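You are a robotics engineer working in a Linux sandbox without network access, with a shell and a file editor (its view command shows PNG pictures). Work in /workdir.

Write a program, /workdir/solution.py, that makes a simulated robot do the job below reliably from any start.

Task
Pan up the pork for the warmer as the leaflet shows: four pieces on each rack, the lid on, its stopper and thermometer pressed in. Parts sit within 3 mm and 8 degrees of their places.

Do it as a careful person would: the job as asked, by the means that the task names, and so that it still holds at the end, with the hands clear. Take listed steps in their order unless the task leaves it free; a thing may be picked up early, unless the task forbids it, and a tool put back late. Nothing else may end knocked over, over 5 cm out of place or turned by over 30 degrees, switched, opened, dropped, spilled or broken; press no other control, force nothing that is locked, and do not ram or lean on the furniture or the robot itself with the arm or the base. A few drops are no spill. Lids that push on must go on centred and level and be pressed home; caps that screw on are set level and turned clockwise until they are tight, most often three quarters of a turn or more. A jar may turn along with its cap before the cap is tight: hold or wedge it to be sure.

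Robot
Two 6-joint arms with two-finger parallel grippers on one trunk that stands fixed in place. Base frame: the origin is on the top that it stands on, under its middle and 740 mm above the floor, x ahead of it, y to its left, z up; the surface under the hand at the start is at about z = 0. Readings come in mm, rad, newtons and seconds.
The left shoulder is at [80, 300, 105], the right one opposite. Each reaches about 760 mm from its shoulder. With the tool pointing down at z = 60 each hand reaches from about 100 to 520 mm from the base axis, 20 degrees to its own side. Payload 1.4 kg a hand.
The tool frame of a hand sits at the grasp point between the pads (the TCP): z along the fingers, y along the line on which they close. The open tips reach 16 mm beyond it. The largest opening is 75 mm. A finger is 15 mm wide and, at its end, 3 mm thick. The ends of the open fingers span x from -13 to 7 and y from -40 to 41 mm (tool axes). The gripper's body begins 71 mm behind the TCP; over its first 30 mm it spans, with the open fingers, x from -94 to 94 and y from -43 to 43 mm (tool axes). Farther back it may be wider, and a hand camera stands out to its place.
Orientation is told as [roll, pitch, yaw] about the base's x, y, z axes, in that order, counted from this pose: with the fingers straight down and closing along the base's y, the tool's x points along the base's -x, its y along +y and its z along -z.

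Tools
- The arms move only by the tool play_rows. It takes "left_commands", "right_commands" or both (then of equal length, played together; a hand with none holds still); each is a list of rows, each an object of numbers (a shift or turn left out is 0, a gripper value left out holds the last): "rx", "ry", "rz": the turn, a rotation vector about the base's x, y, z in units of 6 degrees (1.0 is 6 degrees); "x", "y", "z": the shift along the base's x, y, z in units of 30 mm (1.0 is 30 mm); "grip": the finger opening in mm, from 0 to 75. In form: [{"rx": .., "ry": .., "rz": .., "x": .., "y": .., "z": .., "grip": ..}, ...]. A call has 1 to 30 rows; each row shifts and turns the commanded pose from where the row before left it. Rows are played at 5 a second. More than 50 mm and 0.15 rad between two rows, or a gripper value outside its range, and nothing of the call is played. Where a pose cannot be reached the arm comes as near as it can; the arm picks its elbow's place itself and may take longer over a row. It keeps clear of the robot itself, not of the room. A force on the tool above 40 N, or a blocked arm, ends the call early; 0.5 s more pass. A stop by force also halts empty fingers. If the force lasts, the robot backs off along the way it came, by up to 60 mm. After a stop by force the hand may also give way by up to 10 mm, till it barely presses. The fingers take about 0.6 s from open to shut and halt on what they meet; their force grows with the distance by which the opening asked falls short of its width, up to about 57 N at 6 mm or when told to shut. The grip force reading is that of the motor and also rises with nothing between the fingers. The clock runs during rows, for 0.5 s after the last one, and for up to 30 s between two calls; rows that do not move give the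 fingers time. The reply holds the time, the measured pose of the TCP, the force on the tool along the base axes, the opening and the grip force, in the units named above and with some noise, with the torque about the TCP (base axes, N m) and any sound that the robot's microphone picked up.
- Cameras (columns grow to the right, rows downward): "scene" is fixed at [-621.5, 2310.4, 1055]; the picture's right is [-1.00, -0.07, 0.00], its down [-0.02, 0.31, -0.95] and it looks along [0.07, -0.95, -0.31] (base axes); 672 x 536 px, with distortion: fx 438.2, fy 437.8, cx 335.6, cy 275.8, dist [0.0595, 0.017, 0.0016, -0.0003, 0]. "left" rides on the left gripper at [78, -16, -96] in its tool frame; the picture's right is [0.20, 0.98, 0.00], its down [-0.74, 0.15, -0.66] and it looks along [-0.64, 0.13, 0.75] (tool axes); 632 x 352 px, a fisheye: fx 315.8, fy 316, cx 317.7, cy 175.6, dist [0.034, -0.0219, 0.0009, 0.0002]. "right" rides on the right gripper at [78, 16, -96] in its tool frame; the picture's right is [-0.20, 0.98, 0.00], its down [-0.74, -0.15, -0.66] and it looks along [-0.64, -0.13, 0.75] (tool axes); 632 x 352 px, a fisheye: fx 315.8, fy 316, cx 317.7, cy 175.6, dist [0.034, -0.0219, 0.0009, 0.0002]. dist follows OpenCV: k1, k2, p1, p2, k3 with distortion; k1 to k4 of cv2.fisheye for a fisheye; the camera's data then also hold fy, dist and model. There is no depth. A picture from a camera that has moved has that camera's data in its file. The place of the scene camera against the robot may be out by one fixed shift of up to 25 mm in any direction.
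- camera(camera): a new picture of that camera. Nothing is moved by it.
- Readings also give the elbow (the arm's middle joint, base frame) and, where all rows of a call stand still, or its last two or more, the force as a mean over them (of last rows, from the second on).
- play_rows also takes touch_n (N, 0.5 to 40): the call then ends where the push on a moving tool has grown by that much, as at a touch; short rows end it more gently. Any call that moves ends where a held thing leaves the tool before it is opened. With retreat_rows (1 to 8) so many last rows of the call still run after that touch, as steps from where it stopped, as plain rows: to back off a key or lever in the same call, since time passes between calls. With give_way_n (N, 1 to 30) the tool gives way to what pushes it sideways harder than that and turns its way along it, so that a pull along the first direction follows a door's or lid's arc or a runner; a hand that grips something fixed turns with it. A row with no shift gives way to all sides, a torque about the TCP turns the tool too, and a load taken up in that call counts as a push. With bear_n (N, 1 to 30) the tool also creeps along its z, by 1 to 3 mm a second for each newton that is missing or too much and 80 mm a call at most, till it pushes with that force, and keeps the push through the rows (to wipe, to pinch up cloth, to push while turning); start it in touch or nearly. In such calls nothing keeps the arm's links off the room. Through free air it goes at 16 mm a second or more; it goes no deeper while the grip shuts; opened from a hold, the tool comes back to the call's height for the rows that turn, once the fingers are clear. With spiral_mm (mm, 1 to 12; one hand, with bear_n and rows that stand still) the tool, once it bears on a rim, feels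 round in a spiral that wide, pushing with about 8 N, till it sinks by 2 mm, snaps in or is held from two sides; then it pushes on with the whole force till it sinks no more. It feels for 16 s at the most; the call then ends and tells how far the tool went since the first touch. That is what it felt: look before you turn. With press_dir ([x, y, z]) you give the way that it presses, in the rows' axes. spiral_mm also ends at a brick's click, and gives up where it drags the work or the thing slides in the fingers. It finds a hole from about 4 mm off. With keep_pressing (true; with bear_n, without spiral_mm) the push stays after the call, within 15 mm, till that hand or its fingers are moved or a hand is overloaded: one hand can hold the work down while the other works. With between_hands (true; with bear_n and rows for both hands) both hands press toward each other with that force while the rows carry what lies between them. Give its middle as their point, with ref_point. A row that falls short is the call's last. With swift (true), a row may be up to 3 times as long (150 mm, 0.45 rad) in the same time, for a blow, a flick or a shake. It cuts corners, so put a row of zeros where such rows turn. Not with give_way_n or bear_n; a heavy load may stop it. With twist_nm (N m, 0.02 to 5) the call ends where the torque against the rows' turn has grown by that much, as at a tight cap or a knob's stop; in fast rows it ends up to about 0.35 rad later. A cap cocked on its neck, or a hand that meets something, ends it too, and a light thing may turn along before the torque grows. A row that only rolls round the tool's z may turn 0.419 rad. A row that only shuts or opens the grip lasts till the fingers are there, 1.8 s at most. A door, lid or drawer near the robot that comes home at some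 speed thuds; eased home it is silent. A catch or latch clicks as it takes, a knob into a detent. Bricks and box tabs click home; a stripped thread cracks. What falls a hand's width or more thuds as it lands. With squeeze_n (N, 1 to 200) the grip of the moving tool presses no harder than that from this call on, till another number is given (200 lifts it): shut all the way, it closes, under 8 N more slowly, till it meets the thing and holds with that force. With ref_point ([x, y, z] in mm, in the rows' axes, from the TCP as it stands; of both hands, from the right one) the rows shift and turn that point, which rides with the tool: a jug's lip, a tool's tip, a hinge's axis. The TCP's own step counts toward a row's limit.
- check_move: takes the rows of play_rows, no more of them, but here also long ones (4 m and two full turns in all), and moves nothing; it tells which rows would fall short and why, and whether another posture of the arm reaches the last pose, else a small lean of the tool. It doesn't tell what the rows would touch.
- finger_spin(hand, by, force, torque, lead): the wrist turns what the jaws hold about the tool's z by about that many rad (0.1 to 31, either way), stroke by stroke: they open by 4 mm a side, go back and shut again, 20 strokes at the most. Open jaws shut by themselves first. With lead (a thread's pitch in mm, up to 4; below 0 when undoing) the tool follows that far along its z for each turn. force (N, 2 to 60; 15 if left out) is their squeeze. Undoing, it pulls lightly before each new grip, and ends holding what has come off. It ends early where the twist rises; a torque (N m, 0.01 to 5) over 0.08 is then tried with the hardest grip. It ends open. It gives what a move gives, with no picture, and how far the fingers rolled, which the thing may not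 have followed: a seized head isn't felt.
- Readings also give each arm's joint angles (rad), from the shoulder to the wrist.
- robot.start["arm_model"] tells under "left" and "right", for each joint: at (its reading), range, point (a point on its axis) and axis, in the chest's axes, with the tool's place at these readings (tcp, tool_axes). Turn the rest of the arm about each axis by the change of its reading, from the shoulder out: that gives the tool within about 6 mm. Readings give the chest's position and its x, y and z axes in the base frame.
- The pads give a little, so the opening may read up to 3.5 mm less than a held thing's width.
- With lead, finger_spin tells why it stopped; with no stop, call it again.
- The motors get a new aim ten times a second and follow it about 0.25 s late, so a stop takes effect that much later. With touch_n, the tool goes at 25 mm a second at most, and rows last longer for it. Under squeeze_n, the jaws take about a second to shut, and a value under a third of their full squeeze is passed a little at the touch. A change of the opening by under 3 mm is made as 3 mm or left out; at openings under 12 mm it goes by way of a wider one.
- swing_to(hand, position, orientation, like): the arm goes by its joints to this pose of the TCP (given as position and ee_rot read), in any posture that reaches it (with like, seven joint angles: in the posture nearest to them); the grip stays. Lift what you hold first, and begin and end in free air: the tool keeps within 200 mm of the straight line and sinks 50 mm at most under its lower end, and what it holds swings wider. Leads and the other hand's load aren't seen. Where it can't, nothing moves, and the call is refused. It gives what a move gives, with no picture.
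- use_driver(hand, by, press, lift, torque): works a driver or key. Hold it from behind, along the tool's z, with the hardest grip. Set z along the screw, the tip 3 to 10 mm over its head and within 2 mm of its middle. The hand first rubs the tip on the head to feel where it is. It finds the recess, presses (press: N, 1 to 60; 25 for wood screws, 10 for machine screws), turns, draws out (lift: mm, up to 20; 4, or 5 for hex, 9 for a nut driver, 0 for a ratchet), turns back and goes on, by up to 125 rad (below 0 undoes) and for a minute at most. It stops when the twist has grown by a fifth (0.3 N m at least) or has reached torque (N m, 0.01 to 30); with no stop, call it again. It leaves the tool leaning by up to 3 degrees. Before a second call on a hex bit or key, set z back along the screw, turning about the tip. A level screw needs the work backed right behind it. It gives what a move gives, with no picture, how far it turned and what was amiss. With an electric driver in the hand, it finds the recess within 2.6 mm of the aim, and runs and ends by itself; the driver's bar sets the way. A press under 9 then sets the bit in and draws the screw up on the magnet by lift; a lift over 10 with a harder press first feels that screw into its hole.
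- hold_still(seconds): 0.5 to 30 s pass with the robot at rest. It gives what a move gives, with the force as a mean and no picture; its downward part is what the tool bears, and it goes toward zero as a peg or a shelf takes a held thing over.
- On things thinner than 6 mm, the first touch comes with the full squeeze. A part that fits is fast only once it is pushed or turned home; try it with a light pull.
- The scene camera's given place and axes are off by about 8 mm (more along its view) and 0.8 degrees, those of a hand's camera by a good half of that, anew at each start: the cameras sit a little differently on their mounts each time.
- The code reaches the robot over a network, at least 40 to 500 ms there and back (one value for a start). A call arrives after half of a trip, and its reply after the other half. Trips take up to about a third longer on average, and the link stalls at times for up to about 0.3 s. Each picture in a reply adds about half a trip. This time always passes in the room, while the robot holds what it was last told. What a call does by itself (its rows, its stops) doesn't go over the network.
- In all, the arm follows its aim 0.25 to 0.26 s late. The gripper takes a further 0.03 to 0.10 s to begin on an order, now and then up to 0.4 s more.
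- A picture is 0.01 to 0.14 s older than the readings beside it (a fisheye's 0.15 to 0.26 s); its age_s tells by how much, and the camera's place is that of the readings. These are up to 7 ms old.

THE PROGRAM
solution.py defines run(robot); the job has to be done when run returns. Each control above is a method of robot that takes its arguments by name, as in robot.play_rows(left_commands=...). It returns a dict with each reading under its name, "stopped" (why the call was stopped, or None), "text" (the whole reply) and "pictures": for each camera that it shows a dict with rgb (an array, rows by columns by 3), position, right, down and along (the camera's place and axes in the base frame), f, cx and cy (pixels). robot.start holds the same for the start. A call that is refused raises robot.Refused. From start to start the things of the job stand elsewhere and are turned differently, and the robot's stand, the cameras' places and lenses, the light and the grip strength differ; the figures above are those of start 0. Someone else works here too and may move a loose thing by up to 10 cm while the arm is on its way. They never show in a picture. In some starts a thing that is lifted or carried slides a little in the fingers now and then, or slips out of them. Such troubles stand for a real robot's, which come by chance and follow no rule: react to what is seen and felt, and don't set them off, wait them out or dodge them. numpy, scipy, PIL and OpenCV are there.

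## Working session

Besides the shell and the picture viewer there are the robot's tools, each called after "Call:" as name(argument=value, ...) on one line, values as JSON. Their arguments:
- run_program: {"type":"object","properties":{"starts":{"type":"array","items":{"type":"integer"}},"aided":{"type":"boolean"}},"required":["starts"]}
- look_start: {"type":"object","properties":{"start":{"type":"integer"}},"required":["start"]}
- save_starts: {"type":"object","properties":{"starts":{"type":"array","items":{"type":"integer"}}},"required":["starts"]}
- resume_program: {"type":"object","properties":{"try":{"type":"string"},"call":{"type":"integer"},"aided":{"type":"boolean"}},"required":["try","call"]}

Start 0 reads:
clock: 0.0
left_position: [396.8, 296.9, 99.3]
left_ee_rot: [-0.002, 0.026, 0.002]
left_wrist_force: [0.0, 0.1, 0.0]
left_ft_torque: [0.0, 0.0, 0.03]
left_grip_width: 75.1
left_grip_force: 0.1
left_joint angles: [0.007, 0.45, 0.0, 1.379, 1.339, 1.569, 0.009]
left_elbow: [195.2, 298.8, 343.0]
right_position: [400.2, -296.6, 132.6]
right_ee_rot: [0.005, -0.026, 0.002]
right_wrist_force: [0.5, -0.3, -0.1]
right_ft_torque: [0.02, 0.03, 0.01]
right_grip_width: 75.1
right_grip_force: 0.1
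right_joint angles: [0.007, 0.419, 0.0, 1.283, 1.415, 1.566, 0.005]
right_elbow: [187.1, -298.9, 346.1]
chest position: [0.1, -0.1, 105.0]
chest axes: [[1.0, 0.0, 0.0], [0.0, 1.0, 0.0], [0.0, 0.0, 1.0]]
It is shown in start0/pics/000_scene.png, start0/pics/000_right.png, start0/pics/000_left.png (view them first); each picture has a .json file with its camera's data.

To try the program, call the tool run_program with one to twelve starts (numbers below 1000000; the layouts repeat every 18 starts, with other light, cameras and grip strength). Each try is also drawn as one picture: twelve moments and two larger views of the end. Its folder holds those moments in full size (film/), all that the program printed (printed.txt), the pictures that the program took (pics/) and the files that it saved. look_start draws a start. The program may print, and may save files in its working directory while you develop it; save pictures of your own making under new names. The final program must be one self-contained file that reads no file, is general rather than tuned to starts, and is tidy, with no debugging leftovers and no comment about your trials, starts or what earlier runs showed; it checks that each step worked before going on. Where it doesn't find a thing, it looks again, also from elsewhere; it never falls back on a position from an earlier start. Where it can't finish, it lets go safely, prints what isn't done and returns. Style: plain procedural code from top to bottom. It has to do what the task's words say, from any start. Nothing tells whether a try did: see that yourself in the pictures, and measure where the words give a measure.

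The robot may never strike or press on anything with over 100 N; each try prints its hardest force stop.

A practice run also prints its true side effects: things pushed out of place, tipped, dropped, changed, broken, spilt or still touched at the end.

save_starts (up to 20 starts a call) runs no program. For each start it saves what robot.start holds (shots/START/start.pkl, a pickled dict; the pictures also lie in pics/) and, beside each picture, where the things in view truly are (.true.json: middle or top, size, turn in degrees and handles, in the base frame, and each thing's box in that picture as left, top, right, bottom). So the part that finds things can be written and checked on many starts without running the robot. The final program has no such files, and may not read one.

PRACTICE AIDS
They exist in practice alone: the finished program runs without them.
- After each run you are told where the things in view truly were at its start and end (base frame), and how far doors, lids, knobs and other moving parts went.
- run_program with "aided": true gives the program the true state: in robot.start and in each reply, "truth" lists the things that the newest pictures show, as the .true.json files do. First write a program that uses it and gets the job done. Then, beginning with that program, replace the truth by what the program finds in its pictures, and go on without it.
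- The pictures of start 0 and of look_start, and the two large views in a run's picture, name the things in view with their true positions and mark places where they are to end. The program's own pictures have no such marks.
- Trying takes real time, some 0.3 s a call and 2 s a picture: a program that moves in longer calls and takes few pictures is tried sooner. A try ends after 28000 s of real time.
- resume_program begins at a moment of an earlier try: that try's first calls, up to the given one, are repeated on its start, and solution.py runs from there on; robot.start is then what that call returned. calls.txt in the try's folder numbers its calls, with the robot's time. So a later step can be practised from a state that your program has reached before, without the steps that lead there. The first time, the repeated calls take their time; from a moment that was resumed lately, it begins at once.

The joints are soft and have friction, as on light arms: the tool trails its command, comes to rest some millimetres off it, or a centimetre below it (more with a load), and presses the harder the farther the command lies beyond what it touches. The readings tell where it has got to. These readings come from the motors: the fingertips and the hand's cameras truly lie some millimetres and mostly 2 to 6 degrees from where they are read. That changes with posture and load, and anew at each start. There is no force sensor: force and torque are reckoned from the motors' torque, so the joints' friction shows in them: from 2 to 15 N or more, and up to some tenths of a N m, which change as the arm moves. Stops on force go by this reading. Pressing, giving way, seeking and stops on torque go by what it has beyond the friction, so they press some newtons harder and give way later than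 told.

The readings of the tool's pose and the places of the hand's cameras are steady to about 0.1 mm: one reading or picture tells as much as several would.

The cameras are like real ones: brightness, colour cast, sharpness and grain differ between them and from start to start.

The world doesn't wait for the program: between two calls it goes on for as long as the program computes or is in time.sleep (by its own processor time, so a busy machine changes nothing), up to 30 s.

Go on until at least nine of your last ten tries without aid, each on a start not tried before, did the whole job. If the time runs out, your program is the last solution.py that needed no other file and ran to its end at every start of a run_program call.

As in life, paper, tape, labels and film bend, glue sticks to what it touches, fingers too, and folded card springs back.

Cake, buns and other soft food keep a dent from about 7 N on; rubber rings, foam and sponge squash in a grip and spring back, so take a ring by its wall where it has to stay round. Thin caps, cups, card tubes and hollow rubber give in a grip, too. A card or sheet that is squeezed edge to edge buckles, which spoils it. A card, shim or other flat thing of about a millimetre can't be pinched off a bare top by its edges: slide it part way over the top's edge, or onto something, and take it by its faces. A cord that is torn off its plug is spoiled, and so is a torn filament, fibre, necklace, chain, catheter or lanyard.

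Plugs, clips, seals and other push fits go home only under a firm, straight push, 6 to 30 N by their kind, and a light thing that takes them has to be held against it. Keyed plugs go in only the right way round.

```bash
cd /workdir; ls -laR . | head -50; cat start0/pics/*.json; nproc; free -g; python3 -c "import cv2, scipy, numpy; print(cv2.__version__, scipy.__version__, numpy.__version__)"
```

```text
.:
total 16
drwxr-xr-x  4 agent agent 4096 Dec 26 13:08 .
drwxr-xr-x 22 root  root  4096 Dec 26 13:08 ..
drwxr-xr-x  2 agent agent 4096 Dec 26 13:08 pics
drwxr-xr-x  3 agent agent 4096 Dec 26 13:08 start0

./pics:
total 8
drwxr-xr-x 2 agent agent 4096 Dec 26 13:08 .
drwxr-xr-x 4 agent agent 4096 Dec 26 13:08 ..

./start0:
total 12
drwxr-xr-x 3 agent agent 4096 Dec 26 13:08 .
drwxr-xr-x 4 agent agent 4096 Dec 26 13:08 ..
drwxr-xr-x 2 agent agent 4096 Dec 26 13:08 pics

./start0/pics:
total 1184
drwxr-xr-x 2 agent agent   4096 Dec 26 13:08 .
drwxr-xr-x 3 agent agent   4096 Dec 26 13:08 ..
-rw-r--r-- 1 agent agent    269 Jan  1  1970 000_left.json
-rw-r--r-- 1 agent agent 298573 Jan  1  1970 000_left.png
-rw-r--r-- 1 agent agent    271 Jan  1  1970 000_right.json
-rw-r--r-- 1 agent agent 331400 Jan  1  1970 000_right.png
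-rw-r--r-- 1 agent agent    275 Jan  1  1970 000_scene.json
-rw-r--r-- 1 agent agent 559588 Jan  1  1970 000_scene.png
{"position": [321.3, 278.9, 197.0], "right": [-0.2032, 0.9792, 0.003], "down": [0.7545, 0.1546, 0.6377], "along": [0.6239, 0.1319, -0.7702], "f": 315.8, "cx": 317.7, "cy": 175.6, "fy": 316.0, "dist": [0.034, -0.0219, 0.0009, 0.0002], "model": "fisheye", "age_s": 0.186}{"position": [319.7, -281.6, 227.3], "right": [0.2029, 0.9792, 0.0102], "down": [0.7211, -0.1564, 0.675], "along": [0.6625, -0.1295, -0.7378], "f": 315.8, "cx": 317.7, "cy": 175.6, "fy": 316.0, "dist": [0.034, -0.0219, 0.0009, 0.0002], "model": "fisheye", "age_s": 0.235}{"position": [-621.5, 2310.4, 1055.0], "right": [-0.9974, -0.0726, 0.0], "down": [-0.0228, 0.3126, -0.9496], "along": [0.069, -0.9471, -0.3134], "f": 438.2, "cx": 335.6, "cy": 275.8, "fy": 437.8, "dist": [0.0595, 0.017, 0.0016, -0.0003, 0], "model": "radial", "age_s": 0.081}2
               total        used        free      shared  buff/cache   available
Mem:               3           0           3           0           0           3
Swap:              0           0           0
4.12.0 1.16.1 2.3.5
```

View /workdir/start0/pics/000_scene.png

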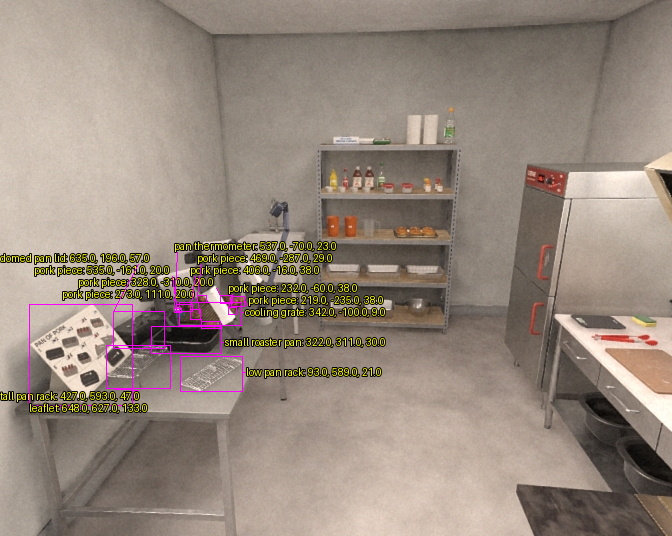

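View /workdir/start0/pics/000_left.png

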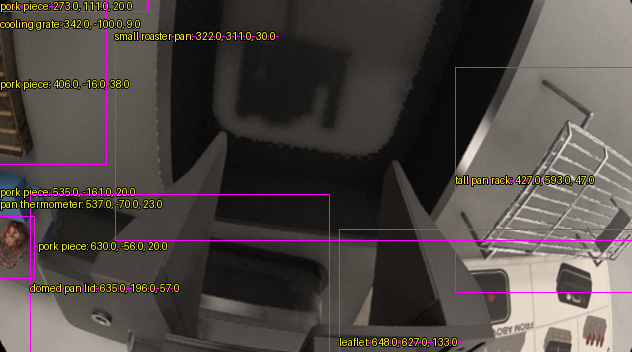

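View /workdir/start0/pics/000_right.png

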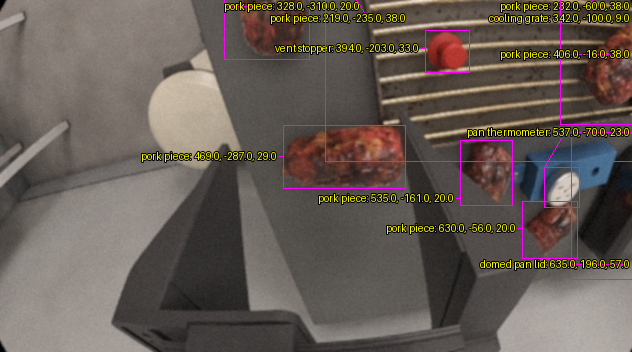

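Call:
save_starts(starts=[0,1,2,3,4,5,6,7,8,9,10,11,12,13,14,15,16,17])

```text
shots/0: start.pkl, pics/000_scene.true.json, pics/000_right.true.json, pics/000_left.true.json
shots/1: start.pkl, pics/000_scene.true.json, pics/000_right.true.json, pics/000_left.true.json
shots/2: start.pkl, pics/000_scene.true.json, pics/000_right.true.json, pics/000_left.true.json
shots/3: start.pkl, pics/000_scene.true.json, pics/000_right.true.json, pics/000_left.true.json
shots/4: start.pkl, pics/000_scene.true.json, pics/000_right.true.json, pics/000_left.true.json
shots/5: start.pkl, pics/000_scene.true.json, pics/000_right.true.json, pics/000_left.true.json
shots/6: start.pkl, pics/000_scene.true.json, pics/000_right.true.json, pics/000_left.true.json
shots/7: start.pkl, pics/000_scene.true.json, pics/000_right.true.json, pics/000_left.true.json
shots/8: start.pkl, pics/000_scene.true.json, pics/000_right.true.json, pics/000_left.true.json
shots/9: start.pkl, pics/000_scene.true.json, pics/000_right.true.json, pics/000_left.true.json
shots/10: start.pkl, pics/000_scene.true.json, pics/000_right.true.json, pics/000_left.true.json
shots/11: start.pkl, pics/000_scene.true.json, pics/000_right.true.json, pics/000_left.true.json
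shots/12: start.pkl, pics/000_scene.true.json, pics/000_right.true.json, pics/000_left.true.json
shots/13: start.pkl, pics/000_scene.true.json, pics/000_right.true.json, pics/000_left.true.json
shots/14: start.pkl, pics/000_scene.true.json, pics/000_right.true.json, pics/000_left.true.json
shots/15: start.pkl, pics/000_scene.true.json, pics/000_right.true.json, pics/000_left.true.json
shots/16: start.pkl, pics/000_scene.true.json, pics/000_right.true.json, pics/000_left.true.json
shots/17: start.pkl, pics/000_scene.true.json, pics/000_right.true.json, pics/000_left.true.json
```

```bash
cd /workdir; ls -la shots/0 shots/0/pics; cat shots/0/pics/*.true.json; python3 -c "
import pickle
d=pickle.load(open('shots/0/start.pkl','rb'))
for k,v in d.items():
    if k=='pictures':
        for c,p in v.items(): print(c,{a:(b if a!='rgb' else b.shape) for a,b in p.items()})
    else: print(k,':',v)
"
```

```text
shots/0:
total 2376
drwxr-xr-x  3 agent agent    4096 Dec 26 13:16 .
drwxr-xr-x 20 agent agent    4096 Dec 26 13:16 ..
drwxr-xr-x  2 agent agent    4096 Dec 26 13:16 pics
-rw-r--r--  1 agent agent 2420307 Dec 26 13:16 start.pkl

shots/0/pics:
total 1212
drwxr-xr-x 2 agent agent   4096 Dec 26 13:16 .
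drwxr-xr-x 3 agent agent   4096 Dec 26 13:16 ..
-rw-r--r-- 1 agent agent    269 Jan  1  1970 000_left.json
-rw-r--r-- 1 agent agent 292536 Jan  1  1970 000_left.png
-rw-r--r-- 1 agent agent   2579 Jan  1  1970 000_left.true.json
-rw-r--r-- 1 agent agent    271 Jan  1  1970 000_right.json
-rw-r--r-- 1 agent agent 331800 Jan  1  1970 000_right.png
-rw-r--r-- 1 agent agent   2611 Jan  1  1970 000_right.true.json
-rw-r--r-- 1 agent agent    275 Jan  1  1970 000_scene.json
-rw-r--r-- 1 agent agent 577426 Jan  1  1970 000_scene.png
-rw-r--r-- 1 agent agent   2696 Jan  1  1970 000_scene.true.json
{"time_s": 0.0, "things": [{"name": "small roaster pan", "centre": [322.0, 311.0, 30.0], "size": [316.0, 184.0, 60.0], "yaw": 178.0, "tilt": 0, "foot_top_z": [0.0, 60.0], "box": [115, -172, 662, 240]}, {"name": "low pan rack", "centre": [93.0, 589.0, 21.0], "size": [272.0, 125.0, 41.0], "yaw": 66.0, "tilt": 0, "foot_top_z": [0.0, 41.0]}, {"name": "tall pan rack", "centre": [427.0, 593.0, 47.0], "size": [272.0, 152.0, 93.0], "yaw": -95.0, "tilt": 0, "foot_top_z": [0.0, 93.0], "box": [455, 67, 664, 292]}, {"name": "pork piece", "centre": [273.0, 111.0, 20.0], "size": [101.0, 44.0, 40.0], "yaw": 32.0, "tilt": 0, "foot_top_z": [0.0, 40.0], "box": [-18, -159, 148, 11]}, {"name": "pork piece", "centre": [232.0, -60.0, 38.0], "size": [101.0, 44.0, 40.0], "yaw": 20.0, "tilt": 0, "foot_top_z": [18.0, 58.0]}, {"name": "pork piece", "centre": [328.0, -310.0, 20.0], "size": [101.0, 44.0, 40.0], "yaw": 170.0, "tilt": 0, "foot_top_z": [0.0, 40.0]}, {"name": "pork piece", "centre": [406.0, -16.0, 38.0], "size": [101.0, 44.0, 40.0], "yaw": 124.0, "tilt": 0, "foot_top_z": [18.0, 58.0], "box": [-42, 40, -11, 129]}, {"name": "pork piece", "centre": [630.0, -56.0, 20.0], "size": [101.0, 44.0, 40.0], "yaw":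 136.0, "tilt": 0, "foot_top_z": [0.0, 40.0], "box": [-10, 216, 34, 278]}, {"name": "pork piece", "centre": [469.0, -287.0, 29.0], "size": [101.0, 44.0, 40.0], "yaw": -88.0, "tilt": 14, "foot_top_z": [-2.0, 61.0]}, {"name": "pork piece", "centre": [219.0, -235.0, 38.0], "size": [101.0, 44.0, 40.0], "yaw": -117.0, "tilt": 0, "foot_top_z": [18.0, 58.0]}, {"name": "pork piece", "centre": [535.0, -161.0, 20.0], "size": [101.0, 44.0, 40.0], "yaw": -12.0, "tilt": 0, "foot_top_z": [0.0, 40.0], "box": [-44, 181, -41, 207]}, {"name": "domed pan lid", "centre": [635.0, 196.0, 57.0], "size": [314.0, 182.0, 113.0], "yaw": 81.0, "tilt": 0, "foot_top_z": [0.0, 113.0], "handles": [[635.0, 196.0, 105.0]], "box": [30, 194, 329, 382]}, {"name": "vent stopper", "centre": [394.0, -203.0, 33.0], "size": [26.0, 26.0, 29.0], "yaw": 7.0, "tilt": 0, "foot_top_z": [18.0, 47.0]}, {"name": "pan thermometer", "centre": [537.0, -70.0, 23.0], "size": [42.0, 42.0, 38.0], "yaw": -90.0, "tilt": 0, "foot_top_z": [4.0, 43.0], "box": [-44, 183, -18, 219]}, {"name": "cooling grate", "centre": [342.0, -100.0, 9.0], "size": [304.0, 280.0, 18.0], "yaw": -90.0, "tilt": 0, "foot_top_z": [0.0, 18.0], "box": [-44, -114, 106, 164]}, {"name": "leaflet", "centre": [648.0, 627.0, 133.0], "size": [420.0, 193.0, 265.0], "yaw": -87.0, "tilt": 0, "foot_top_z": [0.0, 265.0], "box": [339, 229, 660, 517]}]}{"time_s": 0.0, "things": [{"name": "small roaster pan", "centre": [322.0, 311.0, 30.0], "size": [316.0, 184.0, 60.0], "yaw": 178.0, "tilt": 0, "foot_top_z": [0.0, 60.0]}, {"name": "low pan rack", "centre": [93.0, 589.0, 21.0], "size": [272.0, 125.0, 41.0], "yaw": 66.0, "tilt": 0, "foot_top_z": [0.0, 41.0]}, {"name": "tall pan rack", "centre": [427.0, 593.0, 47.0], "size": [272.0, 152.0, 93.0], "yaw": -95.0, "tilt": 0, "foot_top_z":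 [0.0, 93.0]}, {"name": "pork piece", "centre": [273.0, 111.0, 20.0], "size": [101.0, 44.0, 40.0], "yaw": 32.0, "tilt": 0, "foot_top_z": [0.0, 40.0]}, {"name": "pork piece", "centre": [232.0, -60.0, 38.0], "size": [101.0, 44.0, 40.0], "yaw": 20.0, "tilt": 0, "foot_top_z": [18.0, 58.0], "box": [565, -125, 619, -70]}, {"name": "pork piece", "centre": [328.0, -310.0, 20.0], "size": [101.0, 44.0, 40.0], "yaw": 170.0, "tilt": 0, "foot_top_z": [0.0, 40.0], "box": [224, -95, 309, 59]}, {"name": "pork piece", "centre": [406.0, -16.0, 38.0], "size": [101.0, 44.0, 40.0], "yaw": 124.0, "tilt": 0, "foot_top_z": [18.0, 58.0], "box": [560, -17, 675, 124]}, {"name": "pork piece", "centre": [630.0, -56.0, 20.0], "size": [101.0, 44.0, 40.0], "yaw": 136.0, "tilt": 0, "foot_top_z": [0.0, 40.0], "box": [522, 201, 577, 258]}, {"name": "pork piece", "centre": [469.0, -287.0, 29.0], "size": [101.0, 44.0, 40.0], "yaw": -88.0, "tilt": 14, "foot_top_z": [-2.0, 61.0], "box": [283, 125, 405, 188]}, {"name": "pork piece", "centre": [219.0, -235.0, 38.0], "size": [101.0, 44.0, 40.0], "yaw": -117.0, "tilt": 0, "foot_top_z": [18.0, 58.0], "box": [270, -185, 459, -135]}, {"name": "pork piece", "centre": [535.0, -161.0, 20.0], "size": [101.0, 44.0, 40.0], "yaw": -12.0, "tilt": 0, "foot_top_z": [0.0, 40.0], "box": [460, 140, 512, 205]}, {"name": "domed pan lid", "centre": [635.0, 196.0, 57.0], "size": [314.0, 182.0, 113.0], "yaw": 81.0, "tilt": 0, "foot_top_z": [0.0, 113.0], "handles": [[635.0, 196.0, 105.0]], "box": [571, 132, 679, 279]}, {"name": "vent stopper", "centre": [394.0, -203.0, 33.0], "size": [26.0, 26.0, 29.0], "yaw": 7.0, "tilt": 0, "foot_top_z": [18.0, 47.0], "box": [425, 30, 469, 72]}, {"name": "pan thermometer", "centre": [537.0, -70.0, 23.0], "size": [42.0, 42.0, 38.0], "yaw": -90.0, "tilt":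 0, "foot_top_z": [4.0, 43.0], "box": [544, 167, 579, 207]}, {"name": "cooling grate", "centre": [342.0, -100.0, 9.0], "size": [304.0, 280.0, 18.0], "yaw": -90.0, "tilt": 0, "foot_top_z": [0.0, 18.0], "box": [325, -186, 679, 161]}, {"name": "leaflet", "centre": [648.0, 627.0, 133.0], "size": [420.0, 193.0, 265.0], "yaw": -87.0, "tilt": 0, "foot_top_z": [0.0, 265.0]}]}{"time_s": 0.0, "things": [{"name": "small roaster pan", "centre": [322.0, 311.0, 30.0], "size": [316.0, 184.0, 60.0], "yaw": 178.0, "tilt": 0, "foot_top_z": [0.0, 60.0], "box": [151, 326, 221, 353]}, {"name": "low pan rack", "centre": [93.0, 589.0, 21.0], "size": [272.0, 125.0, 41.0], "yaw": 66.0, "tilt": 0, "foot_top_z": [0.0, 41.0], "box": [180, 356, 242, 391]}, {"name": "tall pan rack", "centre": [427.0, 593.0, 47.0], "size": [272.0, 152.0, 93.0], "yaw": -95.0, "tilt": 0, "foot_top_z": [0.0, 93.0], "box": [106, 345, 170, 388]}, {"name": "pork piece", "centre": [273.0, 111.0, 20.0], "size": [101.0, 44.0, 40.0], "yaw": 32.0, "tilt": 0, "foot_top_z": [0.0, 40.0], "box": [201, 321, 220, 328]}, {"name": "pork piece", "centre": [232.0, -60.0, 38.0], "size": [101.0, 44.0, 40.0], "yaw": 20.0, "tilt": 0, "foot_top_z": [18.0, 58.0], "box": [228, 307, 236, 314]}, {"name": "pork piece", "centre": [328.0, -310.0, 20.0], "size": [101.0, 44.0, 40.0], "yaw": 170.0, "tilt": 0, "foot_top_z": [0.0, 40.0], "box": [220, 295, 232, 303]}, {"name": "pork piece", "centre": [406.0, -16.0, 38.0], "size": [101.0, 44.0, 40.0], "yaw": 124.0, "tilt": 0, "foot_top_z": [18.0, 58.0], "box": [190, 309, 200, 319]}, {"name": "pork piece", "centre": [630.0, -56.0, 20.0], "size": [101.0, 44.0, 40.0], "yaw": 136.0, "tilt": 0, "foot_top_z": [0.0, 40.0]}, {"name": "pork piece", "centre": [469.0, -287.0, 29.0], "size": [101.0, 44.0, 40.0], "yaw":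 -88.0, "tilt": 14, "foot_top_z": [-2.0, 61.0], "box": [197, 295, 206, 302]}, {"name": "pork piece", "centre": [219.0, -235.0, 38.0], "size": [101.0, 44.0, 40.0], "yaw": -117.0, "tilt": 0, "foot_top_z": [18.0, 58.0], "box": [231, 296, 244, 306]}, {"name": "pork piece", "centre": [535.0, -161.0, 20.0], "size": [101.0, 44.0, 40.0], "yaw": -12.0, "tilt": 0, "foot_top_z": [0.0, 40.0], "box": [176, 304, 192, 311]}, {"name": "domed pan lid", "centre": [635.0, 196.0, 57.0], "size": [314.0, 182.0, 113.0], "yaw": 81.0, "tilt": 0, "foot_top_z": [0.0, 113.0], "handles": [[635.0, 196.0, 105.0]], "box": [113, 311, 164, 348]}, {"name": "vent stopper", "centre": [394.0, -203.0, 33.0], "size": [26.0, 26.0, 29.0], "yaw": 7.0, "tilt": 0, "foot_top_z": [18.0, 47.0]}, {"name": "pan thermometer", "centre": [537.0, -70.0, 23.0], "size": [42.0, 42.0, 38.0], "yaw": -90.0, "tilt": 0, "foot_top_z": [4.0, 43.0], "box": [174, 308, 181, 312]}, {"name": "cooling grate", "centre": [342.0, -100.0, 9.0], "size": [304.0, 280.0, 18.0], "yaw": -90.0, "tilt": 0, "foot_top_z": [0.0, 18.0], "box": [179, 302, 241, 325]}, {"name": "leaflet", "centre": [648.0, 627.0, 133.0], "size": [420.0, 193.0, 265.0], "yaw": -87.0, "tilt": 0, "foot_top_z": [0.0, 265.0], "box": [29, 304, 132, 405]}]}stopped : None
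text : clock: 0.0
left_position: [396.8, 296.9, 99.3]
left_ee_rot: [-0.002, 0.026, 0.002]
left_wrist_force: [0.0, 0.1, 0.0]
left_ft_torque: [0.0, 0.0, 0.03]
left_grip_width: 75.1
left_grip_force: 0.1
left_joint angles: [0.007, 0.45, 0.0, 1.379, 1.339, 1.569, 0.009]
left_elbow: [195.2, 298.8, 343.0]
right_position: [400.2, -296.6, 132.6]
right_ee_rot: [0.005, -0.026, 0.002]
right_wrist_force: [0.5, -0.3, -0.1]
right_ft_torque: [0.02, 0.03, 0.01]
right_grip_width: 75.1
right_grip_force: 0.1
right_joint angles: [0.007, 0.419, 0.0, 1.283, 1.415, 1.566, 0.005]
right_elbow: [187.1, -298.9, 346.1]
chest position: [0.1, -0.1, 105.0]
chest axes: [[1.0, 0.0, 0.0], [0.0, 1.0, 0.0], [0.0, 0.0, 1.0]]
clock : 0.0
left_position : [396.8, 296.9, 99.3]
left_ee_rot : [-0.002, 0.026, 0.002]
left_wrist_force : [0.0, 0.1, 0.0]
left_ft_torque : [0.0, 0.0, 0.03]
left_grip_width : 75.1
left_grip_force : 0.1
left_joint angles : [0.007, 0.45, 0.0, 1.379, 1.339, 1.569, 0.009]
left_elbow : [195.2, 298.8, 343.0]
right_position : [400.2, -296.6, 132.6]
right_ee_rot : [0.005, -0.026, 0.002]
right_wrist_force : [0.5, -0.3, -0.1]
right_ft_torque : [0.02, 0.03, 0.01]
right_grip_width : 75.1
right_grip_force : 0.1
right_joint angles : [0.007, 0.419, 0.0, 1.283, 1.415, 1.566, 0.005]
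right_elbow : [187.1, -298.9, 346.1]
chest position : [0.1, -0.1, 105.0]
chest axes : [[1.0, 0.0, 0.0], [0.0, 1.0, 0.0], [0.0, 0.0, 1.0]]
scene {'position': array([-621.5, 2310.4, 1055. ]), 'right': array([-0.9974, -0.0726,  0.    ]), 'down': array([-0.0228,  0.3126, -0.9496]), 'along': array([ 0.069 , -0.9471, -0.3134]), 'f': 438.2, 'cx': 335.6, 'cy': 275.8, 'fy': 437.8, 'dist': array([ 0.0595,  0.017 ,  0.0016, -0.0003,  0.    ]), 'model': 'radial', 'age_s': 0.081, 'rgb': (536, 672, 3)}
right {'position': array([ 319.7, -281.6,  227.3]), 'right': array([0.2029, 0.9792, 0.0102]), 'down': array([ 0.7211, -0.1564,  0.675 ]), 'along': array([ 0.6625, -0.1295, -0.7378]), 'f': 315.8, 'cx': 317.7, 'cy': 175.6, 'fy': 316.0, 'dist': array([ 0.034 , -0.0219,  0.0009,  0.0002]), 'model': 'fisheye', 'age_s': 0.235, 'rgb': (352, 632, 3)}
left {'position': array([321.3, 278.9, 197. ]), 'right': array([-0.2032,  0.9792,  0.003 ]), 'down': array([0.7545, 0.1546, 0.6377]), 'along': array([ 0.6239,  0.1319, -0.7702]), 'f': 315.8, 'cx': 317.7, 'cy': 175.6, 'fy': 316.0, 'dist': array([ 0.034 , -0.0219,  0.0009,  0.0002]), 'model': 'fisheye', 'age_s': 0.186, 'rgb': (352, 632, 3)}
arm_model : {'left': {'at': [0.00733, 0.44942, 0.0, 1.37898, 1.33867, 1.56853, 0.0089], 'range': [[-2.58309, 3.01942], [-1.53589, 2.05949], [0.0, 0.0], [0.03491, 3.05433], [-1.53589, 1.53589], [0.03491, 3.10669], [-2.05949, 2.05949]], 'point': [[60.0, 300.0, -40.9], [80.0, 299.8, 0.0], [80.0, 299.8, 0.0], [194.7, 299.0, 237.8], [446.9, 297.2, 233.4], [484.5, 296.9, 158.4], [444.1, 297.1, 124.2]], 'axis': [[0.0, 0.0, -1.0], [0.0073, 1.0, 0.0], [0.0, 0.0, 0.0], [0.0073, 1.0, 0.0], [0.0073, 1.0, 0.0], [0.9997, -0.0073, -0.0254], [0.0254, 0.002, 0.9997]], 'slides': [False, False, False, False, False, False, False], 'tcp':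 [396.8, 296.8, -5.7], 'tool_axes': [[-0.9997, -0.0016, 0.0255], [-0.0017, 1.0, -0.002], [-0.0254, -0.002, -0.9997]]}, 'right': {'at': [0.00716, 0.41818, 0.0, 1.28264, 1.41476, 1.56591, 0.00576], 'range': [[-2.58309, 3.01942], [-1.53589, 2.05949], [0.0, 0.0], [0.03491, 3.05433], [-1.53589, 1.53589], [0.03491, 3.10669], [-2.05949, 2.05949]], 'point': [[60.0, -300.0, -40.9], [80.0, -299.8, 0.0], [80.0, -299.8, 0.0], [187.2, -299.1, 241.3], [437.9, -297.3, 269.0], [479.3, -297.0, 196.0], [440.8, -297.1, 159.7]], 'axis': [[0.0, 0.0, 1.0], [-0.0072, 1.0, 0.0], [0.0, 0.0, 0.0], [-0.0072, 1.0, 0.0], [-0.0072, 1.0, 0.0], [-0.9996, -0.0072, -0.0259], [0.0259, 0.0051, -0.9997]], 'slides': [False, False, False, False, False, False, False], 'tcp': [400.2, -296.5, 27.6], 'tool_axes': [[-0.9997, -0.0014, -0.0259], [-0.0016, 1.0, 0.0051], [0.0259, 0.0051, -0.9997]]}}
```

```bash
cd /workdir; mkdir -p dev v; cat > dev/layouts.py <<'E'
import json,glob,numpy as np,cv2,pickle
ims=[]
for s in range(18):
    T={}
    th=json.load(open(f'shots/{s}/pics/000_scene.true.json'))['things']
    d=pickle.load(open(f'shots/{s}/start.pkl','rb'))
    im=np.full((420,700,3),255,np.uint8)
    def P(x,y): return (int(350-y*0.4),int(350-x*0.4))
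    for t in th:
        c=t['centre'];a=np.radians(t['yaw']);u=np.array([np.cos(a),np.sin(a)]);v=np.array([-u[1],u[0]])
        pts=[np.array(c[:2])+i*u*t['size'][0]/2+j*v*t['size'][1]/2 for i,j in[(1,1),(1,-1),(-1,-1),(-1,1)]]
        col={'pork piece':(0,0,200),'small roaster pan':(0,0,0),'low pan rack':(0,160,0),'tall pan rack':(200,160,0),'domed pan lid':(200,0,200),'vent stopper':(0,0,255),'pan thermometer':(255,0,0),'cooling grate':(0,160,200),'leaflet':(128,128,128)}.get(t['name'],(0,255,255))
        cv2.polylines(im,[np.array([P(*p) for p in pts])],True,col,2)
        cv2.line(im,P(*c[:2]),P(*(np.array(c[:2])+u*t['size'][0]/2)),col,1)
        if t['name']!='pork piece' or t['tilt']: print(s,t['name'],t['centre'],t['size'],t['yaw'],t['tilt'],t['foot_top_z'])
    for y in(300,-300): cv2.circle(im,P(60,y),20,(0,0,0),-1); cv2.circle(im,P(60,y),int(500*.4),(200,200,200),1)
    cv2.putText(im,str(s),(10,30),0,1,(0,0,0),2)
    print(s,d['left_position'],d['right_position'],d['pictures']['scene']['position'],d['pictures']['scene']['along'],d['chest position'])
    cv2.rectangle(im,(0,0),(699,419),(0,0,0),1)
    ims.append(im)
for k in range(2):
    cv2.imwrite(f'v/lay{k}.png',np.vstack([np.hstack(ims[9*k+3*r:9*k+3*r+3]) for r in range(3)]))
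E
python3 dev/layouts.py
```

```text
0 small roaster pan [322.0, 311.0, 30.0] [316.0, 184.0, 60.0] 178.0 0 [0.0, 60.0]
0 low pan rack [93.0, 589.0, 21.0] [272.0, 125.0, 41.0] 66.0 0 [0.0, 41.0]
0 tall pan rack [427.0, 593.0, 47.0] [272.0, 152.0, 93.0] -95.0 0 [0.0, 93.0]
0 pork piece [469.0, -287.0, 29.0] [101.0, 44.0, 40.0] -88.0 14 [-2.0, 61.0]
0 domed pan lid [635.0, 196.0, 57.0] [314.0, 182.0, 113.0] 81.0 0 [0.0, 113.0]
0 vent stopper [394.0, -203.0, 33.0] [26.0, 26.0, 29.0] 7.0 0 [18.0, 47.0]
0 pan thermometer [537.0, -70.0, 23.0] [42.0, 42.0, 38.0] -90.0 0 [4.0, 43.0]
0 cooling grate [342.0, -100.0, 9.0] [304.0, 280.0, 18.0] -90.0 0 [0.0, 18.0]
0 leaflet [648.0, 627.0, 133.0] [420.0, 193.0, 265.0] -87.0 0 [0.0, 265.0]
0 [396.8, 296.9, 99.3] [400.2, -296.6, 132.6] [-621.5 2310.4 1055. ] [ 0.069  -0.9471 -0.3134] [0.1, -0.1, 105.0]
1 small roaster pan [317.0, 250.0, 30.0] [316.0, 184.0, 60.0] -90.0 0 [0.0, 60.0]
1 low pan rack [176.0, 571.0, 21.0] [272.0, 125.0, 41.0] 155.0 0 [0.0, 41.0]
1 tall pan rack [437.0, 587.0, 47.0] [272.0, 152.0, 93.0] -88.0 0 [0.0, 93.0]
1 pork piece [231.0, -313.0, 22.0] [101.0, 44.0, 40.0] -23.0 124 [-8.0, 51.0]
1 domed pan lid [596.0, 309.0, 57.0] [314.0, 182.0, 113.0] -179.0 0 [0.0, 113.0]
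1 vent stopper [507.0, -172.0, 15.0] [26.0, 26.0, 29.0] -7.0 0 [0.0, 29.0]
1 pan thermometer [572.0, 112.0, 19.0] [42.0, 42.0, 38.0] 47.0 0 [0.0, 39.0]
1 cooling grate [342.0, -100.0, 9.0] [304.0, 280.0, 18.0] -90.0 0 [0.0, 18.0]
1 leaflet [631.0, 645.0, 133.0] [420.0, 193.0, 265.0] -91.0 0 [0.0, 265.0]
1 [397.6, 297.1, 109.6] [397.1, -296.6, 118.1] [-1276.6  2176.4  1386.2] [ 0.1812 -0.8928 -0.4125] [-0.1, 0.1, 105.0]
2 small roaster pan [231.0, 231.0, 30.0] [316.0, 184.0, 60.0] -89.0 0 [0.0, 60.0]
2 low pan rack [161.0, 592.0, 21.0] [272.0, 125.0, 41.0] 101.0 0 [0.0, 41.0]
2 tall pan rack [356.0, 559.0, 47.0] [272.0, 152.0, 93.0] -86.0 0 [0.0, 93.0]
2 domed pan lid [542.0, 223.0, 57.0] [314.0, 182.0, 113.0] -17.0 0 [0.0, 113.0]
2 vent stopper [516.0, 34.0, 15.0] [26.0, 26.0, 29.0] 171.0 0 [0.0, 29.0]
2 pan thermometer [569.0, -146.0, 19.0] [42.0, 42.0, 38.0] 153.0 0 [0.0, 39.0]
2 cooling grate [293.0, -98.0, 9.0] [304.0, 280.0, 18.0] -90.0 0 [0.0, 18.0]
2 leaflet [587.0, 615.0, 133.0] [420.0, 193.0, 265.0] -87.0 0 [0.0, 265.0]
2 [397.1, 297.3, 101.5] [397.9, -297.0, 117.8] [-1597.4  3109.7  1316. ] [ 0.2061 -0.9379 -0.279 ] [-0.1, 0.1, 105.0]
3 small roaster pan [335.0, 254.0, 30.0] [316.0, 184.0, 60.0] -91.0 0 [0.0, 60.0]
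3 low pan rack [180.0, 555.0, 21.0] [272.0, 125.0, 41.0] -176.0 0 [0.0, 41.0]
3 tall pan rack [432.0, 616.0, 47.0] [272.0, 152.0, 93.0] -91.0 0 [0.0, 93.0]
3 domed pan lid [549.0, 248.0, 57.0] [314.0, 182.0, 113.0] -86.0 0 [0.0, 113.0]
3 vent stopper [411.0, 36.0, 33.0] [26.0, 26.0, 29.0] -29.0 0 [18.0, 47.0]
3 pan thermometer [719.0, -25.0, 19.0] [42.0, 42.0, 38.0] -122.0 0 [0.0, 39.0]
3 cooling grate [342.0, -100.0, 9.0] [304.0, 280.0, 18.0] -90.0 0 [0.0, 18.0]
3 leaflet [663.0, 645.0, 133.0] [420.0, 193.0, 265.0] -91.0 0 [0.0, 265.0]
3 [395.4, 296.9, 109.7] [397.7, -296.8, 117.9] [-691.4 2293.8 1140.5] [ 0.0986 -0.9333 -0.3453] [-0.0, 0.1, 105.0]
4 small roaster pan [318.0, 266.0, 30.0] [316.0, 184.0, 60.0] -92.0 0 [0.0, 60.0]
4 low pan rack [205.0, 690.0, 21.0] [272.0, 125.0, 41.0] -110.0 0 [0.0, 41.0]
4 tall pan rack [432.0, 593.0, 47.0] [272.0, 152.0, 93.0] -82.0 0 [0.0, 93.0]
4 domed pan lid [534.0, 250.0, 57.0] [314.0, 182.0, 113.0] -93.0 0 [0.0, 113.0]
4 vent stopper [612.0, 28.0, 15.0] [26.0, 26.0, 29.0] -97.0 0 [0.0, 29.0]
4 pan thermometer [660.0, -154.0, 19.0] [42.0, 42.0, 38.0] -102.0 0 [0.0, 39.0]
4 cooling grate [335.0, -96.0, 9.0] [304.0, 280.0, 18.0] -84.0 0 [0.0, 18.0]
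4 leaflet [661.0, 640.0, 133.0] [420.0, 193.0, 265.0] -90.0 0 [0.0, 265.0]
4 [396.1, 296.5, 102.1] [398.9, -296.7, 117.3] [-669.9 2717.4 1156.4] [ 0.1231 -0.9462 -0.2994] [-0.1, -0.1, 105.0]
5 small roaster pan [317.0, 250.0, 30.0] [316.0, 184.0, 60.0] -90.0 0 [0.0, 60.0]
5 low pan rack [105.0, 583.0, 21.0] [272.0, 125.0, 41.0] -137.0 0 [0.0, 41.0]
5 tall pan rack [425.0, 565.0, 47.0] [272.0, 152.0, 93.0] -88.0 0 [0.0, 93.0]
5 pork piece [179.0, -59.0, 30.0] [101.0, 44.0, 40.0] 9.0 14 [-3.0, 62.0]
5 pork piece [185.0, -155.0, 29.0] [101.0, 44.0, 40.0] -132.0 18 [-6.0, 64.0]
5 domed pan lid [542.0, 253.0, 57.0] [314.0, 182.0, 113.0] -90.0 0 [0.0, 113.0]
5 vent stopper [379.0, -218.0, 33.0] [26.0, 26.0, 29.0] 10.0 0 [18.0, 47.0]
5 pan thermometer [544.0, 45.0, 19.0] [42.0, 42.0, 38.0] -158.0 0 [0.0, 39.0]
5 cooling grate [342.0, -100.0, 9.0] [304.0, 280.0, 18.0] -90.0 0 [0.0, 18.0]
5 leaflet [660.0, 642.0, 133.0] [420.0, 193.0, 265.0] -88.0 0 [0.0, 265.0]
5 [393.6, 296.6, 110.9] [397.3, -296.4, 118.1] [-295.8 1704.5 1476.2] [-0.091  -0.7615 -0.6417] [-0.1, 0.2, 105.0]
6 small roaster pan [285.0, 257.0, 30.0] [316.0, 184.0, 60.0] -78.0 0 [0.0, 60.0]
6 low pan rack [230.0, 601.0, 21.0] [272.0, 125.0, 41.0] 87.0 0 [0.0, 41.0]
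6 tall pan rack [427.0, 618.0, 47.0] [272.0, 152.0, 93.0] -85.0 0 [0.0, 93.0]
6 pork piece [219.0, -304.0, 22.0] [101.0, 44.0, 40.0] -19.0 124 [-8.0, 51.0]
6 domed pan lid [567.0, 234.0, 57.0] [314.0, 182.0, 113.0] -88.0 0 [0.0, 113.0]
6 vent stopper [605.0, -57.0, 15.0] [26.0, 26.0, 29.0] 28.0 0 [0.0, 29.0]
6 pan thermometer [613.0, 30.0, 19.0] [42.0, 42.0, 38.0] -106.0 0 [0.0, 39.0]
6 cooling grate [342.0, -100.0, 9.0] [304.0, 280.0, 18.0] -90.0 0 [0.0, 18.0]
6 leaflet [648.0, 646.0, 133.0] [420.0, 193.0, 265.0] -92.0 0 [0.0, 265.0]
6 [396.2, 296.5, 109.7] [397.8, -296.5, 117.7] [-266.9 2216.8 1179. ] [-0.122  -0.9039 -0.4099] [-0.0, -0.1, 105.1]
7 small roaster pan [328.0, 248.0, 30.0] [316.0, 184.0, 60.0] -90.0 0 [0.0, 60.0]
7 low pan rack [150.0, 534.0, 21.0] [272.0, 125.0, 41.0] -24.0 0 [0.0, 41.0]
7 tall pan rack [462.0, 580.0, 47.0] [272.0, 152.0, 93.0] 85.0 0 [0.0, 93.0]
7 pork piece [525.0, 64.0, 22.0] [101.0, 44.0, 40.0] 1.0 88 [-1.0, 45.0]
7 domed pan lid [613.0, 174.0, 57.0] [314.0, 182.0, 113.0] 1.0 0 [0.0, 113.0]
7 vent stopper [588.0, -56.0, 15.0] [26.0, 26.0, 29.0] -167.0 0 [0.0, 29.0]
7 pan thermometer [327.0, -293.0, 19.0] [42.0, 42.0, 38.0] -173.0 0 [0.0, 39.0]
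7 cooling grate [342.0, -100.0, 9.0] [304.0, 280.0, 18.0] -90.0 0 [0.0, 18.0]
7 leaflet [661.0, 640.0, 133.0] [420.0, 193.0, 265.0] -90.0 0 [0.0, 265.0]
7 [397.4, 296.6, 110.1] [396.9, -296.9, 118.7] [-801.5 1986.4  979.6] [ 0.1869 -0.9262 -0.3276] [-0.1, -0.1, 105.0]
8 small roaster pan [294.0, 256.0, 30.0] [316.0, 184.0, 60.0] -90.0 0 [0.0, 60.0]
8 low pan rack [164.0, 559.0, 21.0] [272.0, 125.0, 41.0] 23.0 0 [0.0, 41.0]
8 tall pan rack [429.0, 578.0, 47.0] [272.0, 152.0, 93.0] -92.0 0 [0.0, 93.0]
8 domed pan lid [587.0, 206.0, 57.0] [314.0, 182.0, 113.0] -9.0 0 [0.0, 113.0]
8 vent stopper [597.0, -90.0, 15.0] [26.0, 26.0, 29.0] 36.0 0 [0.0, 29.0]
8 pan thermometer [573.0, -183.0, 19.0] [42.0, 42.0, 38.0] -170.0 0 [0.0, 39.0]
8 cooling grate [342.0, -100.0, 9.0] [304.0, 280.0, 18.0] -90.0 0 [0.0, 18.0]
8 leaflet [642.0, 607.0, 133.0] [420.0, 193.0, 265.0] -95.0 0 [0.0, 265.0]
8 [399.2, 297.0, 111.1] [397.1, -296.6, 118.7] [-750.2 3143.  1395.6] [-6.000e-04 -9.471e-01 -3.209e-01] [-0.1, 0.2, 105.1]
9 small roaster pan [199.0, 43.0, 30.0] [316.0, 184.0, 60.0] 88.0 0 [0.0, 60.0]
9 low pan rack [189.0, 378.0, 21.0] [272.0, 125.0, 41.0] -91.0 0 [0.0, 41.0]
9 tall pan rack [466.0, 420.0, 47.0] [272.0, 152.0, 93.0] -84.0 0 [0.0, 93.0]
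9 pork piece [191.0, -505.0, 22.0] [101.0, 44.0, 40.0] 171.0 124 [-8.0, 51.0]
9 domed pan lid [614.0, 27.0, 57.0] [314.0, 182.0, 113.0] -178.0 0 [0.0, 113.0]
9 vent stopper [418.0, 113.0, 15.0] [26.0, 26.0, 29.0] 156.0 0 [0.0, 29.0]
9 pan thermometer [555.0, -314.0, 19.0] [42.0, 42.0, 38.0] 123.0 0 [0.0, 39.0]
9 cooling grate [295.0, -324.0, 9.0] [304.0, 280.0, 18.0] -103.0 0 [0.0, 18.0]
9 leaflet [668.0, 446.0, 133.0] [420.0, 193.0, 265.0] -90.0 0 [0.0, 265.0]
9 [396.6, 297.0, 109.8] [397.1, -296.5, 118.5] [-401.9 1484.8 1568.9] [-0.0708 -0.7489 -0.6589] [-0.1, 0.0, 105.2]
10 small roaster pan [243.0, 173.0, 30.0] [316.0, 184.0, 60.0] 93.0 0 [0.0, 60.0]
10 low pan rack [118.0, 561.0, 21.0] [272.0, 125.0, 41.0] -135.0 0 [0.0, 41.0]
10 tall pan rack [437.0, 485.0, 47.0] [272.0, 152.0, 93.0] -90.0 0 [0.0, 93.0]
10 pork piece [164.0, -228.0, 24.0] [101.0, 44.0, 40.0] 56.0 24 [-4.0, 51.0]
10 domed pan lid [560.0, 108.0, 57.0] [314.0, 182.0, 113.0] 15.0 0 [0.0, 113.0]
10 vent stopper [630.0, -116.0, 15.0] [26.0, 26.0, 29.0] -165.0 0 [0.0, 29.0]
10 pan thermometer [616.0, -177.0, 19.0] [42.0, 42.0, 38.0] 132.0 0 [0.0, 39.0]
10 cooling grate [342.0, -200.0, 9.0] [304.0, 280.0, 18.0] -90.0 0 [0.0, 18.0]
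10 leaflet [636.0, 493.0, 133.0] [420.0, 193.0, 265.0] -93.0 0 [0.0, 265.0]
10 [398.3, 296.7, 107.3] [397.9, -296.3, 117.0] [-401.3 2587.9 1077.1] [-0.0254 -0.9593 -0.2813] [-0.2, -0.0, 105.0]
11 small roaster pan [175.0, -4.0, 30.0] [316.0, 184.0, 60.0] 96.0 0 [0.0, 60.0]
11 low pan rack [227.0, 361.0, 21.0] [272.0, 125.0, 41.0] -82.0 0 [0.0, 41.0]
11 tall pan rack [446.0, 297.0, 47.0] [272.0, 152.0, 93.0] -84.0 0 [0.0, 93.0]
11 pork piece [194.0, -258.0, 32.0] [101.0, 44.0, 40.0] 10.0 19 [-4.0, 69.0]
11 pork piece [456.0, -587.0, 29.0] [101.0, 44.0, 40.0] -89.0 14 [-2.0, 61.0]
11 domed pan lid [637.0, -63.0, 57.0] [314.0, 182.0, 113.0] 77.0 0 [0.0, 113.0]
11 vent stopper [359.0, -217.0, 15.0] [26.0, 26.0, 29.0] -55.0 0 [0.0, 29.0]
11 pan thermometer [605.0, -285.0, 19.0] [42.0, 42.0, 38.0] 43.0 0 [0.0, 39.0]
11 cooling grate [342.0, -400.0, 9.0] [304.0, 280.0, 18.0] -90.0 0 [0.0, 18.0]
11 leaflet [655.0, 344.0, 133.0] [420.0, 193.0, 265.0] -90.0 0 [0.0, 265.0]
11 [397.1, 296.9, 109.3] [397.5, -296.3, 118.0] [-873.4 2016.  1131.2] [ 0.2166 -0.9192 -0.3287] [-0.1, 0.1, 105.1]
12 small roaster pan [270.0, 257.0, 30.0] [316.0, 184.0, 60.0] 80.0 0 [0.0, 60.0]
12 low pan rack [140.0, 576.0, 21.0] [272.0, 125.0, 41.0] 26.0 0 [0.0, 41.0]
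12 tall pan rack [437.0, 585.0, 47.0] [272.0, 152.0, 93.0] -90.0 0 [0.0, 93.0]
12 pork piece [196.0, 32.0, 33.0] [101.0, 44.0, 40.0] 2.0 20 [-3.0, 70.0]
12 pork piece [176.0, -62.0, 27.0] [101.0, 44.0, 40.0] -56.0 16 [-5.0, 60.0]
12 pork piece [154.0, -178.0, 22.0] [101.0, 44.0, 40.0] -103.0 124 [-8.0, 51.0]
12 pork piece [521.0, -269.0, 22.0] [101.0, 44.0, 40.0] 66.0 124 [-8.0, 51.0]
12 domed pan lid [567.0, 236.0, 57.0] [314.0, 182.0, 113.0] -98.0 0 [0.0, 113.0]
12 vent stopper [576.0, 15.0, 15.0] [26.0, 26.0, 29.0] -24.0 0 [0.0, 29.0]
12 pan thermometer [614.0, -78.0, 19.0] [42.0, 42.0, 38.0] 57.0 0 [0.0, 39.0]
12 cooling grate [342.0, -100.0, 9.0] [304.0, 280.0, 18.0] -90.0 0 [0.0, 18.0]
12 leaflet [645.0, 640.0, 133.0] [420.0, 193.0, 265.0] -95.0 0 [0.0, 265.0]
12 [397.1, 296.6, 110.7] [396.6, -296.5, 119.3] [-1564.8  2504.6  1578. ] [ 0.2392 -0.8815 -0.4072] [0.1, -0.1, 104.9]
13 small roaster pan [272.0, 167.0, 30.0] [316.0, 184.0, 60.0] -89.0 0 [0.0, 60.0]
13 low pan rack [94.0, 482.0, 21.0] [272.0, 125.0, 41.0] 161.0 0 [0.0, 41.0]
13 tall pan rack [386.0, 520.0, 47.0] [272.0, 152.0, 93.0] -87.0 0 [0.0, 93.0]
13 domed pan lid [497.0, 126.0, 57.0] [314.0, 182.0, 113.0] -90.0 0 [0.0, 113.0]
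13 vent stopper [395.0, -304.0, 33.0] [26.0, 26.0, 29.0] -90.0 0 [18.0, 47.0]
13 pan thermometer [654.0, -22.0, 19.0] [42.0, 42.0, 38.0] 39.0 0 [0.0, 39.0]
13 cooling grate [292.0, -200.0, 9.0] [304.0, 280.0, 18.0] -90.0 0 [0.0, 18.0]
13 leaflet [596.0, 536.0, 133.0] [420.0, 193.0, 265.0] -90.0 0 [0.0, 265.0]
13 [398.6, 296.3, 109.8] [397.2, -297.6, 118.7] [-1363.6  3046.2  1296.5] [ 0.1506 -0.949  -0.2769] [0.0, -0.2, 105.0]
14 small roaster pan [267.0, 200.0, 30.0] [316.0, 184.0, 60.0] -90.0 0 [0.0, 60.0]
14 low pan rack [124.0, 498.0, 21.0] [272.0, 125.0, 41.0] 14.0 0 [0.0, 41.0]
14 tall pan rack [382.0, 530.0, 47.0] [272.0, 152.0, 93.0] -86.0 0 [0.0, 93.0]
14 pork piece [117.0, -33.0, 31.0] [101.0, 44.0, 40.0] 145.0 19 [-5.0, 67.0]
14 pork piece [383.0, -303.0, 35.0] [101.0, 44.0, 40.0] -109.0 24 [-6.0, 76.0]
14 domed pan lid [473.0, 188.0, 57.0] [314.0, 182.0, 113.0] -91.0 0 [0.0, 113.0]
14 vent stopper [580.0, -30.0, 15.0] [26.0, 26.0, 29.0] -108.0 0 [0.0, 29.0]
14 pan thermometer [487.0, -18.0, 26.0] [42.0, 42.0, 38.0] -178.0 0 [7.0, 46.0]
14 cooling grate [272.0, -143.0, 9.0] [304.0, 280.0, 18.0] -89.0 0 [0.0, 18.0]
14 leaflet [589.0, 580.0, 133.0] [420.0, 193.0, 265.0] -92.0 0 [0.0, 265.0]
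14 [397.1, 296.3, 110.1] [397.4, -297.2, 118.5] [-1518.4  2472.   1566.8] [ 0.2106 -0.8902 -0.4039] [0.1, 0.0, 105.0]
15 small roaster pan [319.0, 239.0, 30.0] [316.0, 184.0, 60.0] -90.0 0 [0.0, 60.0]
15 low pan rack [115.0, 566.0, 21.0] [272.0, 125.0, 41.0] 30.0 0 [0.0, 41.0]
15 tall pan rack [432.0, 610.0, 47.0] [272.0, 152.0, 93.0] -87.0 0 [0.0, 93.0]
15 pork piece [229.0, -262.0, 32.0] [101.0, 44.0, 40.0] 76.0 19 [-4.0, 68.0]
15 pork piece [138.0, 39.0, 31.0] [101.0, 44.0, 40.0] -9.0 17 [-3.0, 65.0]
15 domed pan lid [563.0, 234.0, 57.0] [314.0, 182.0, 113.0] -93.0 0 [0.0, 113.0]
15 vent stopper [322.0, -193.0, 33.0] [26.0, 26.0, 29.0] 84.0 0 [18.0, 47.0]
15 pan thermometer [537.0, -70.0, 23.0] [42.0, 42.0, 38.0] -90.0 0 [4.0, 43.0]
15 cooling grate [290.0, -92.0, 9.0] [304.0, 280.0, 18.0] -91.0 0 [0.0, 18.0]
15 leaflet [664.0, 640.0, 133.0] [420.0, 193.0, 265.0] -90.0 0 [0.0, 265.0]
15 [397.1, 296.4, 110.0] [397.3, -297.2, 118.5] [-1058.   2230.4  1378.4] [ 0.1235 -0.8988 -0.4205] [0.0, 0.1, 105.2]
16 small roaster pan [287.0, 252.0, 30.0] [316.0, 184.0, 60.0] -89.0 0 [0.0, 60.0]
16 low pan rack [186.0, 634.0, 21.0] [272.0, 125.0, 41.0] 88.0 0 [0.0, 41.0]
16 tall pan rack [430.0, 612.0, 47.0] [272.0, 152.0, 93.0] -86.0 0 [0.0, 93.0]
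16 pork piece [260.0, -304.0, 22.0] [101.0, 44.0, 40.0] 14.0 88 [-1.0, 44.0]
16 domed pan lid [594.0, 246.0, 57.0] [314.0, 182.0, 113.0] 155.0 0 [0.0, 113.0]
16 vent stopper [634.0, -79.0, 15.0] [26.0, 26.0, 29.0] 127.0 0 [0.0, 29.0]
16 pan thermometer [618.0, 14.0, 19.0] [42.0, 42.0, 38.0] 59.0 0 [0.0, 39.0]
16 cooling grate [295.0, -105.0, 9.0] [304.0, 280.0, 18.0] -85.0 0 [0.0, 18.0]
16 leaflet [640.0, 629.0, 133.0] [420.0, 193.0, 265.0] -88.0 0 [0.0, 265.0]
16 [397.6, 296.9, 110.9] [396.5, -296.8, 119.2] [-1116.   2208.4  1384.5] [ 0.1288 -0.8956 -0.4259] [-0.1, -0.1, 105.1]
17 small roaster pan [217.0, 78.0, 30.0] [316.0, 184.0, 60.0] -97.0 0 [0.0, 60.0]
17 low pan rack [164.0, 488.0, 21.0] [272.0, 125.0, 41.0] 158.0 0 [0.0, 41.0]
17 tall pan rack [437.0, 385.0, 47.0] [272.0, 152.0, 93.0] -90.0 0 [0.0, 93.0]
17 pork piece [243.0, -475.0, 31.0] [101.0, 44.0, 40.0] 112.0 17 [-5.0, 67.0]
17 domed pan lid [569.0, 34.0, 57.0] [314.0, 182.0, 113.0] -93.0 0 [0.0, 113.0]
17 pan thermometer [673.0, -174.0, 19.0] [42.0, 42.0, 38.0] -171.0 0 [0.0, 39.0]
17 leaflet [637.0, 427.0, 133.0] [420.0, 193.0, 265.0] -88.0 0 [0.0, 265.0]
17 cooling grate [342.0, -300.0, 9.0] [304.0, 280.0, 18.0] -90.0 0 [0.0, 18.0]
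17 [397.5, 296.3, 110.3] [187.8, -627.7, 117.5] [-954.3 1816.7  732.2] [ 0.304  -0.9301 -0.206 ] [0.0, -0.0, 104.9]
```

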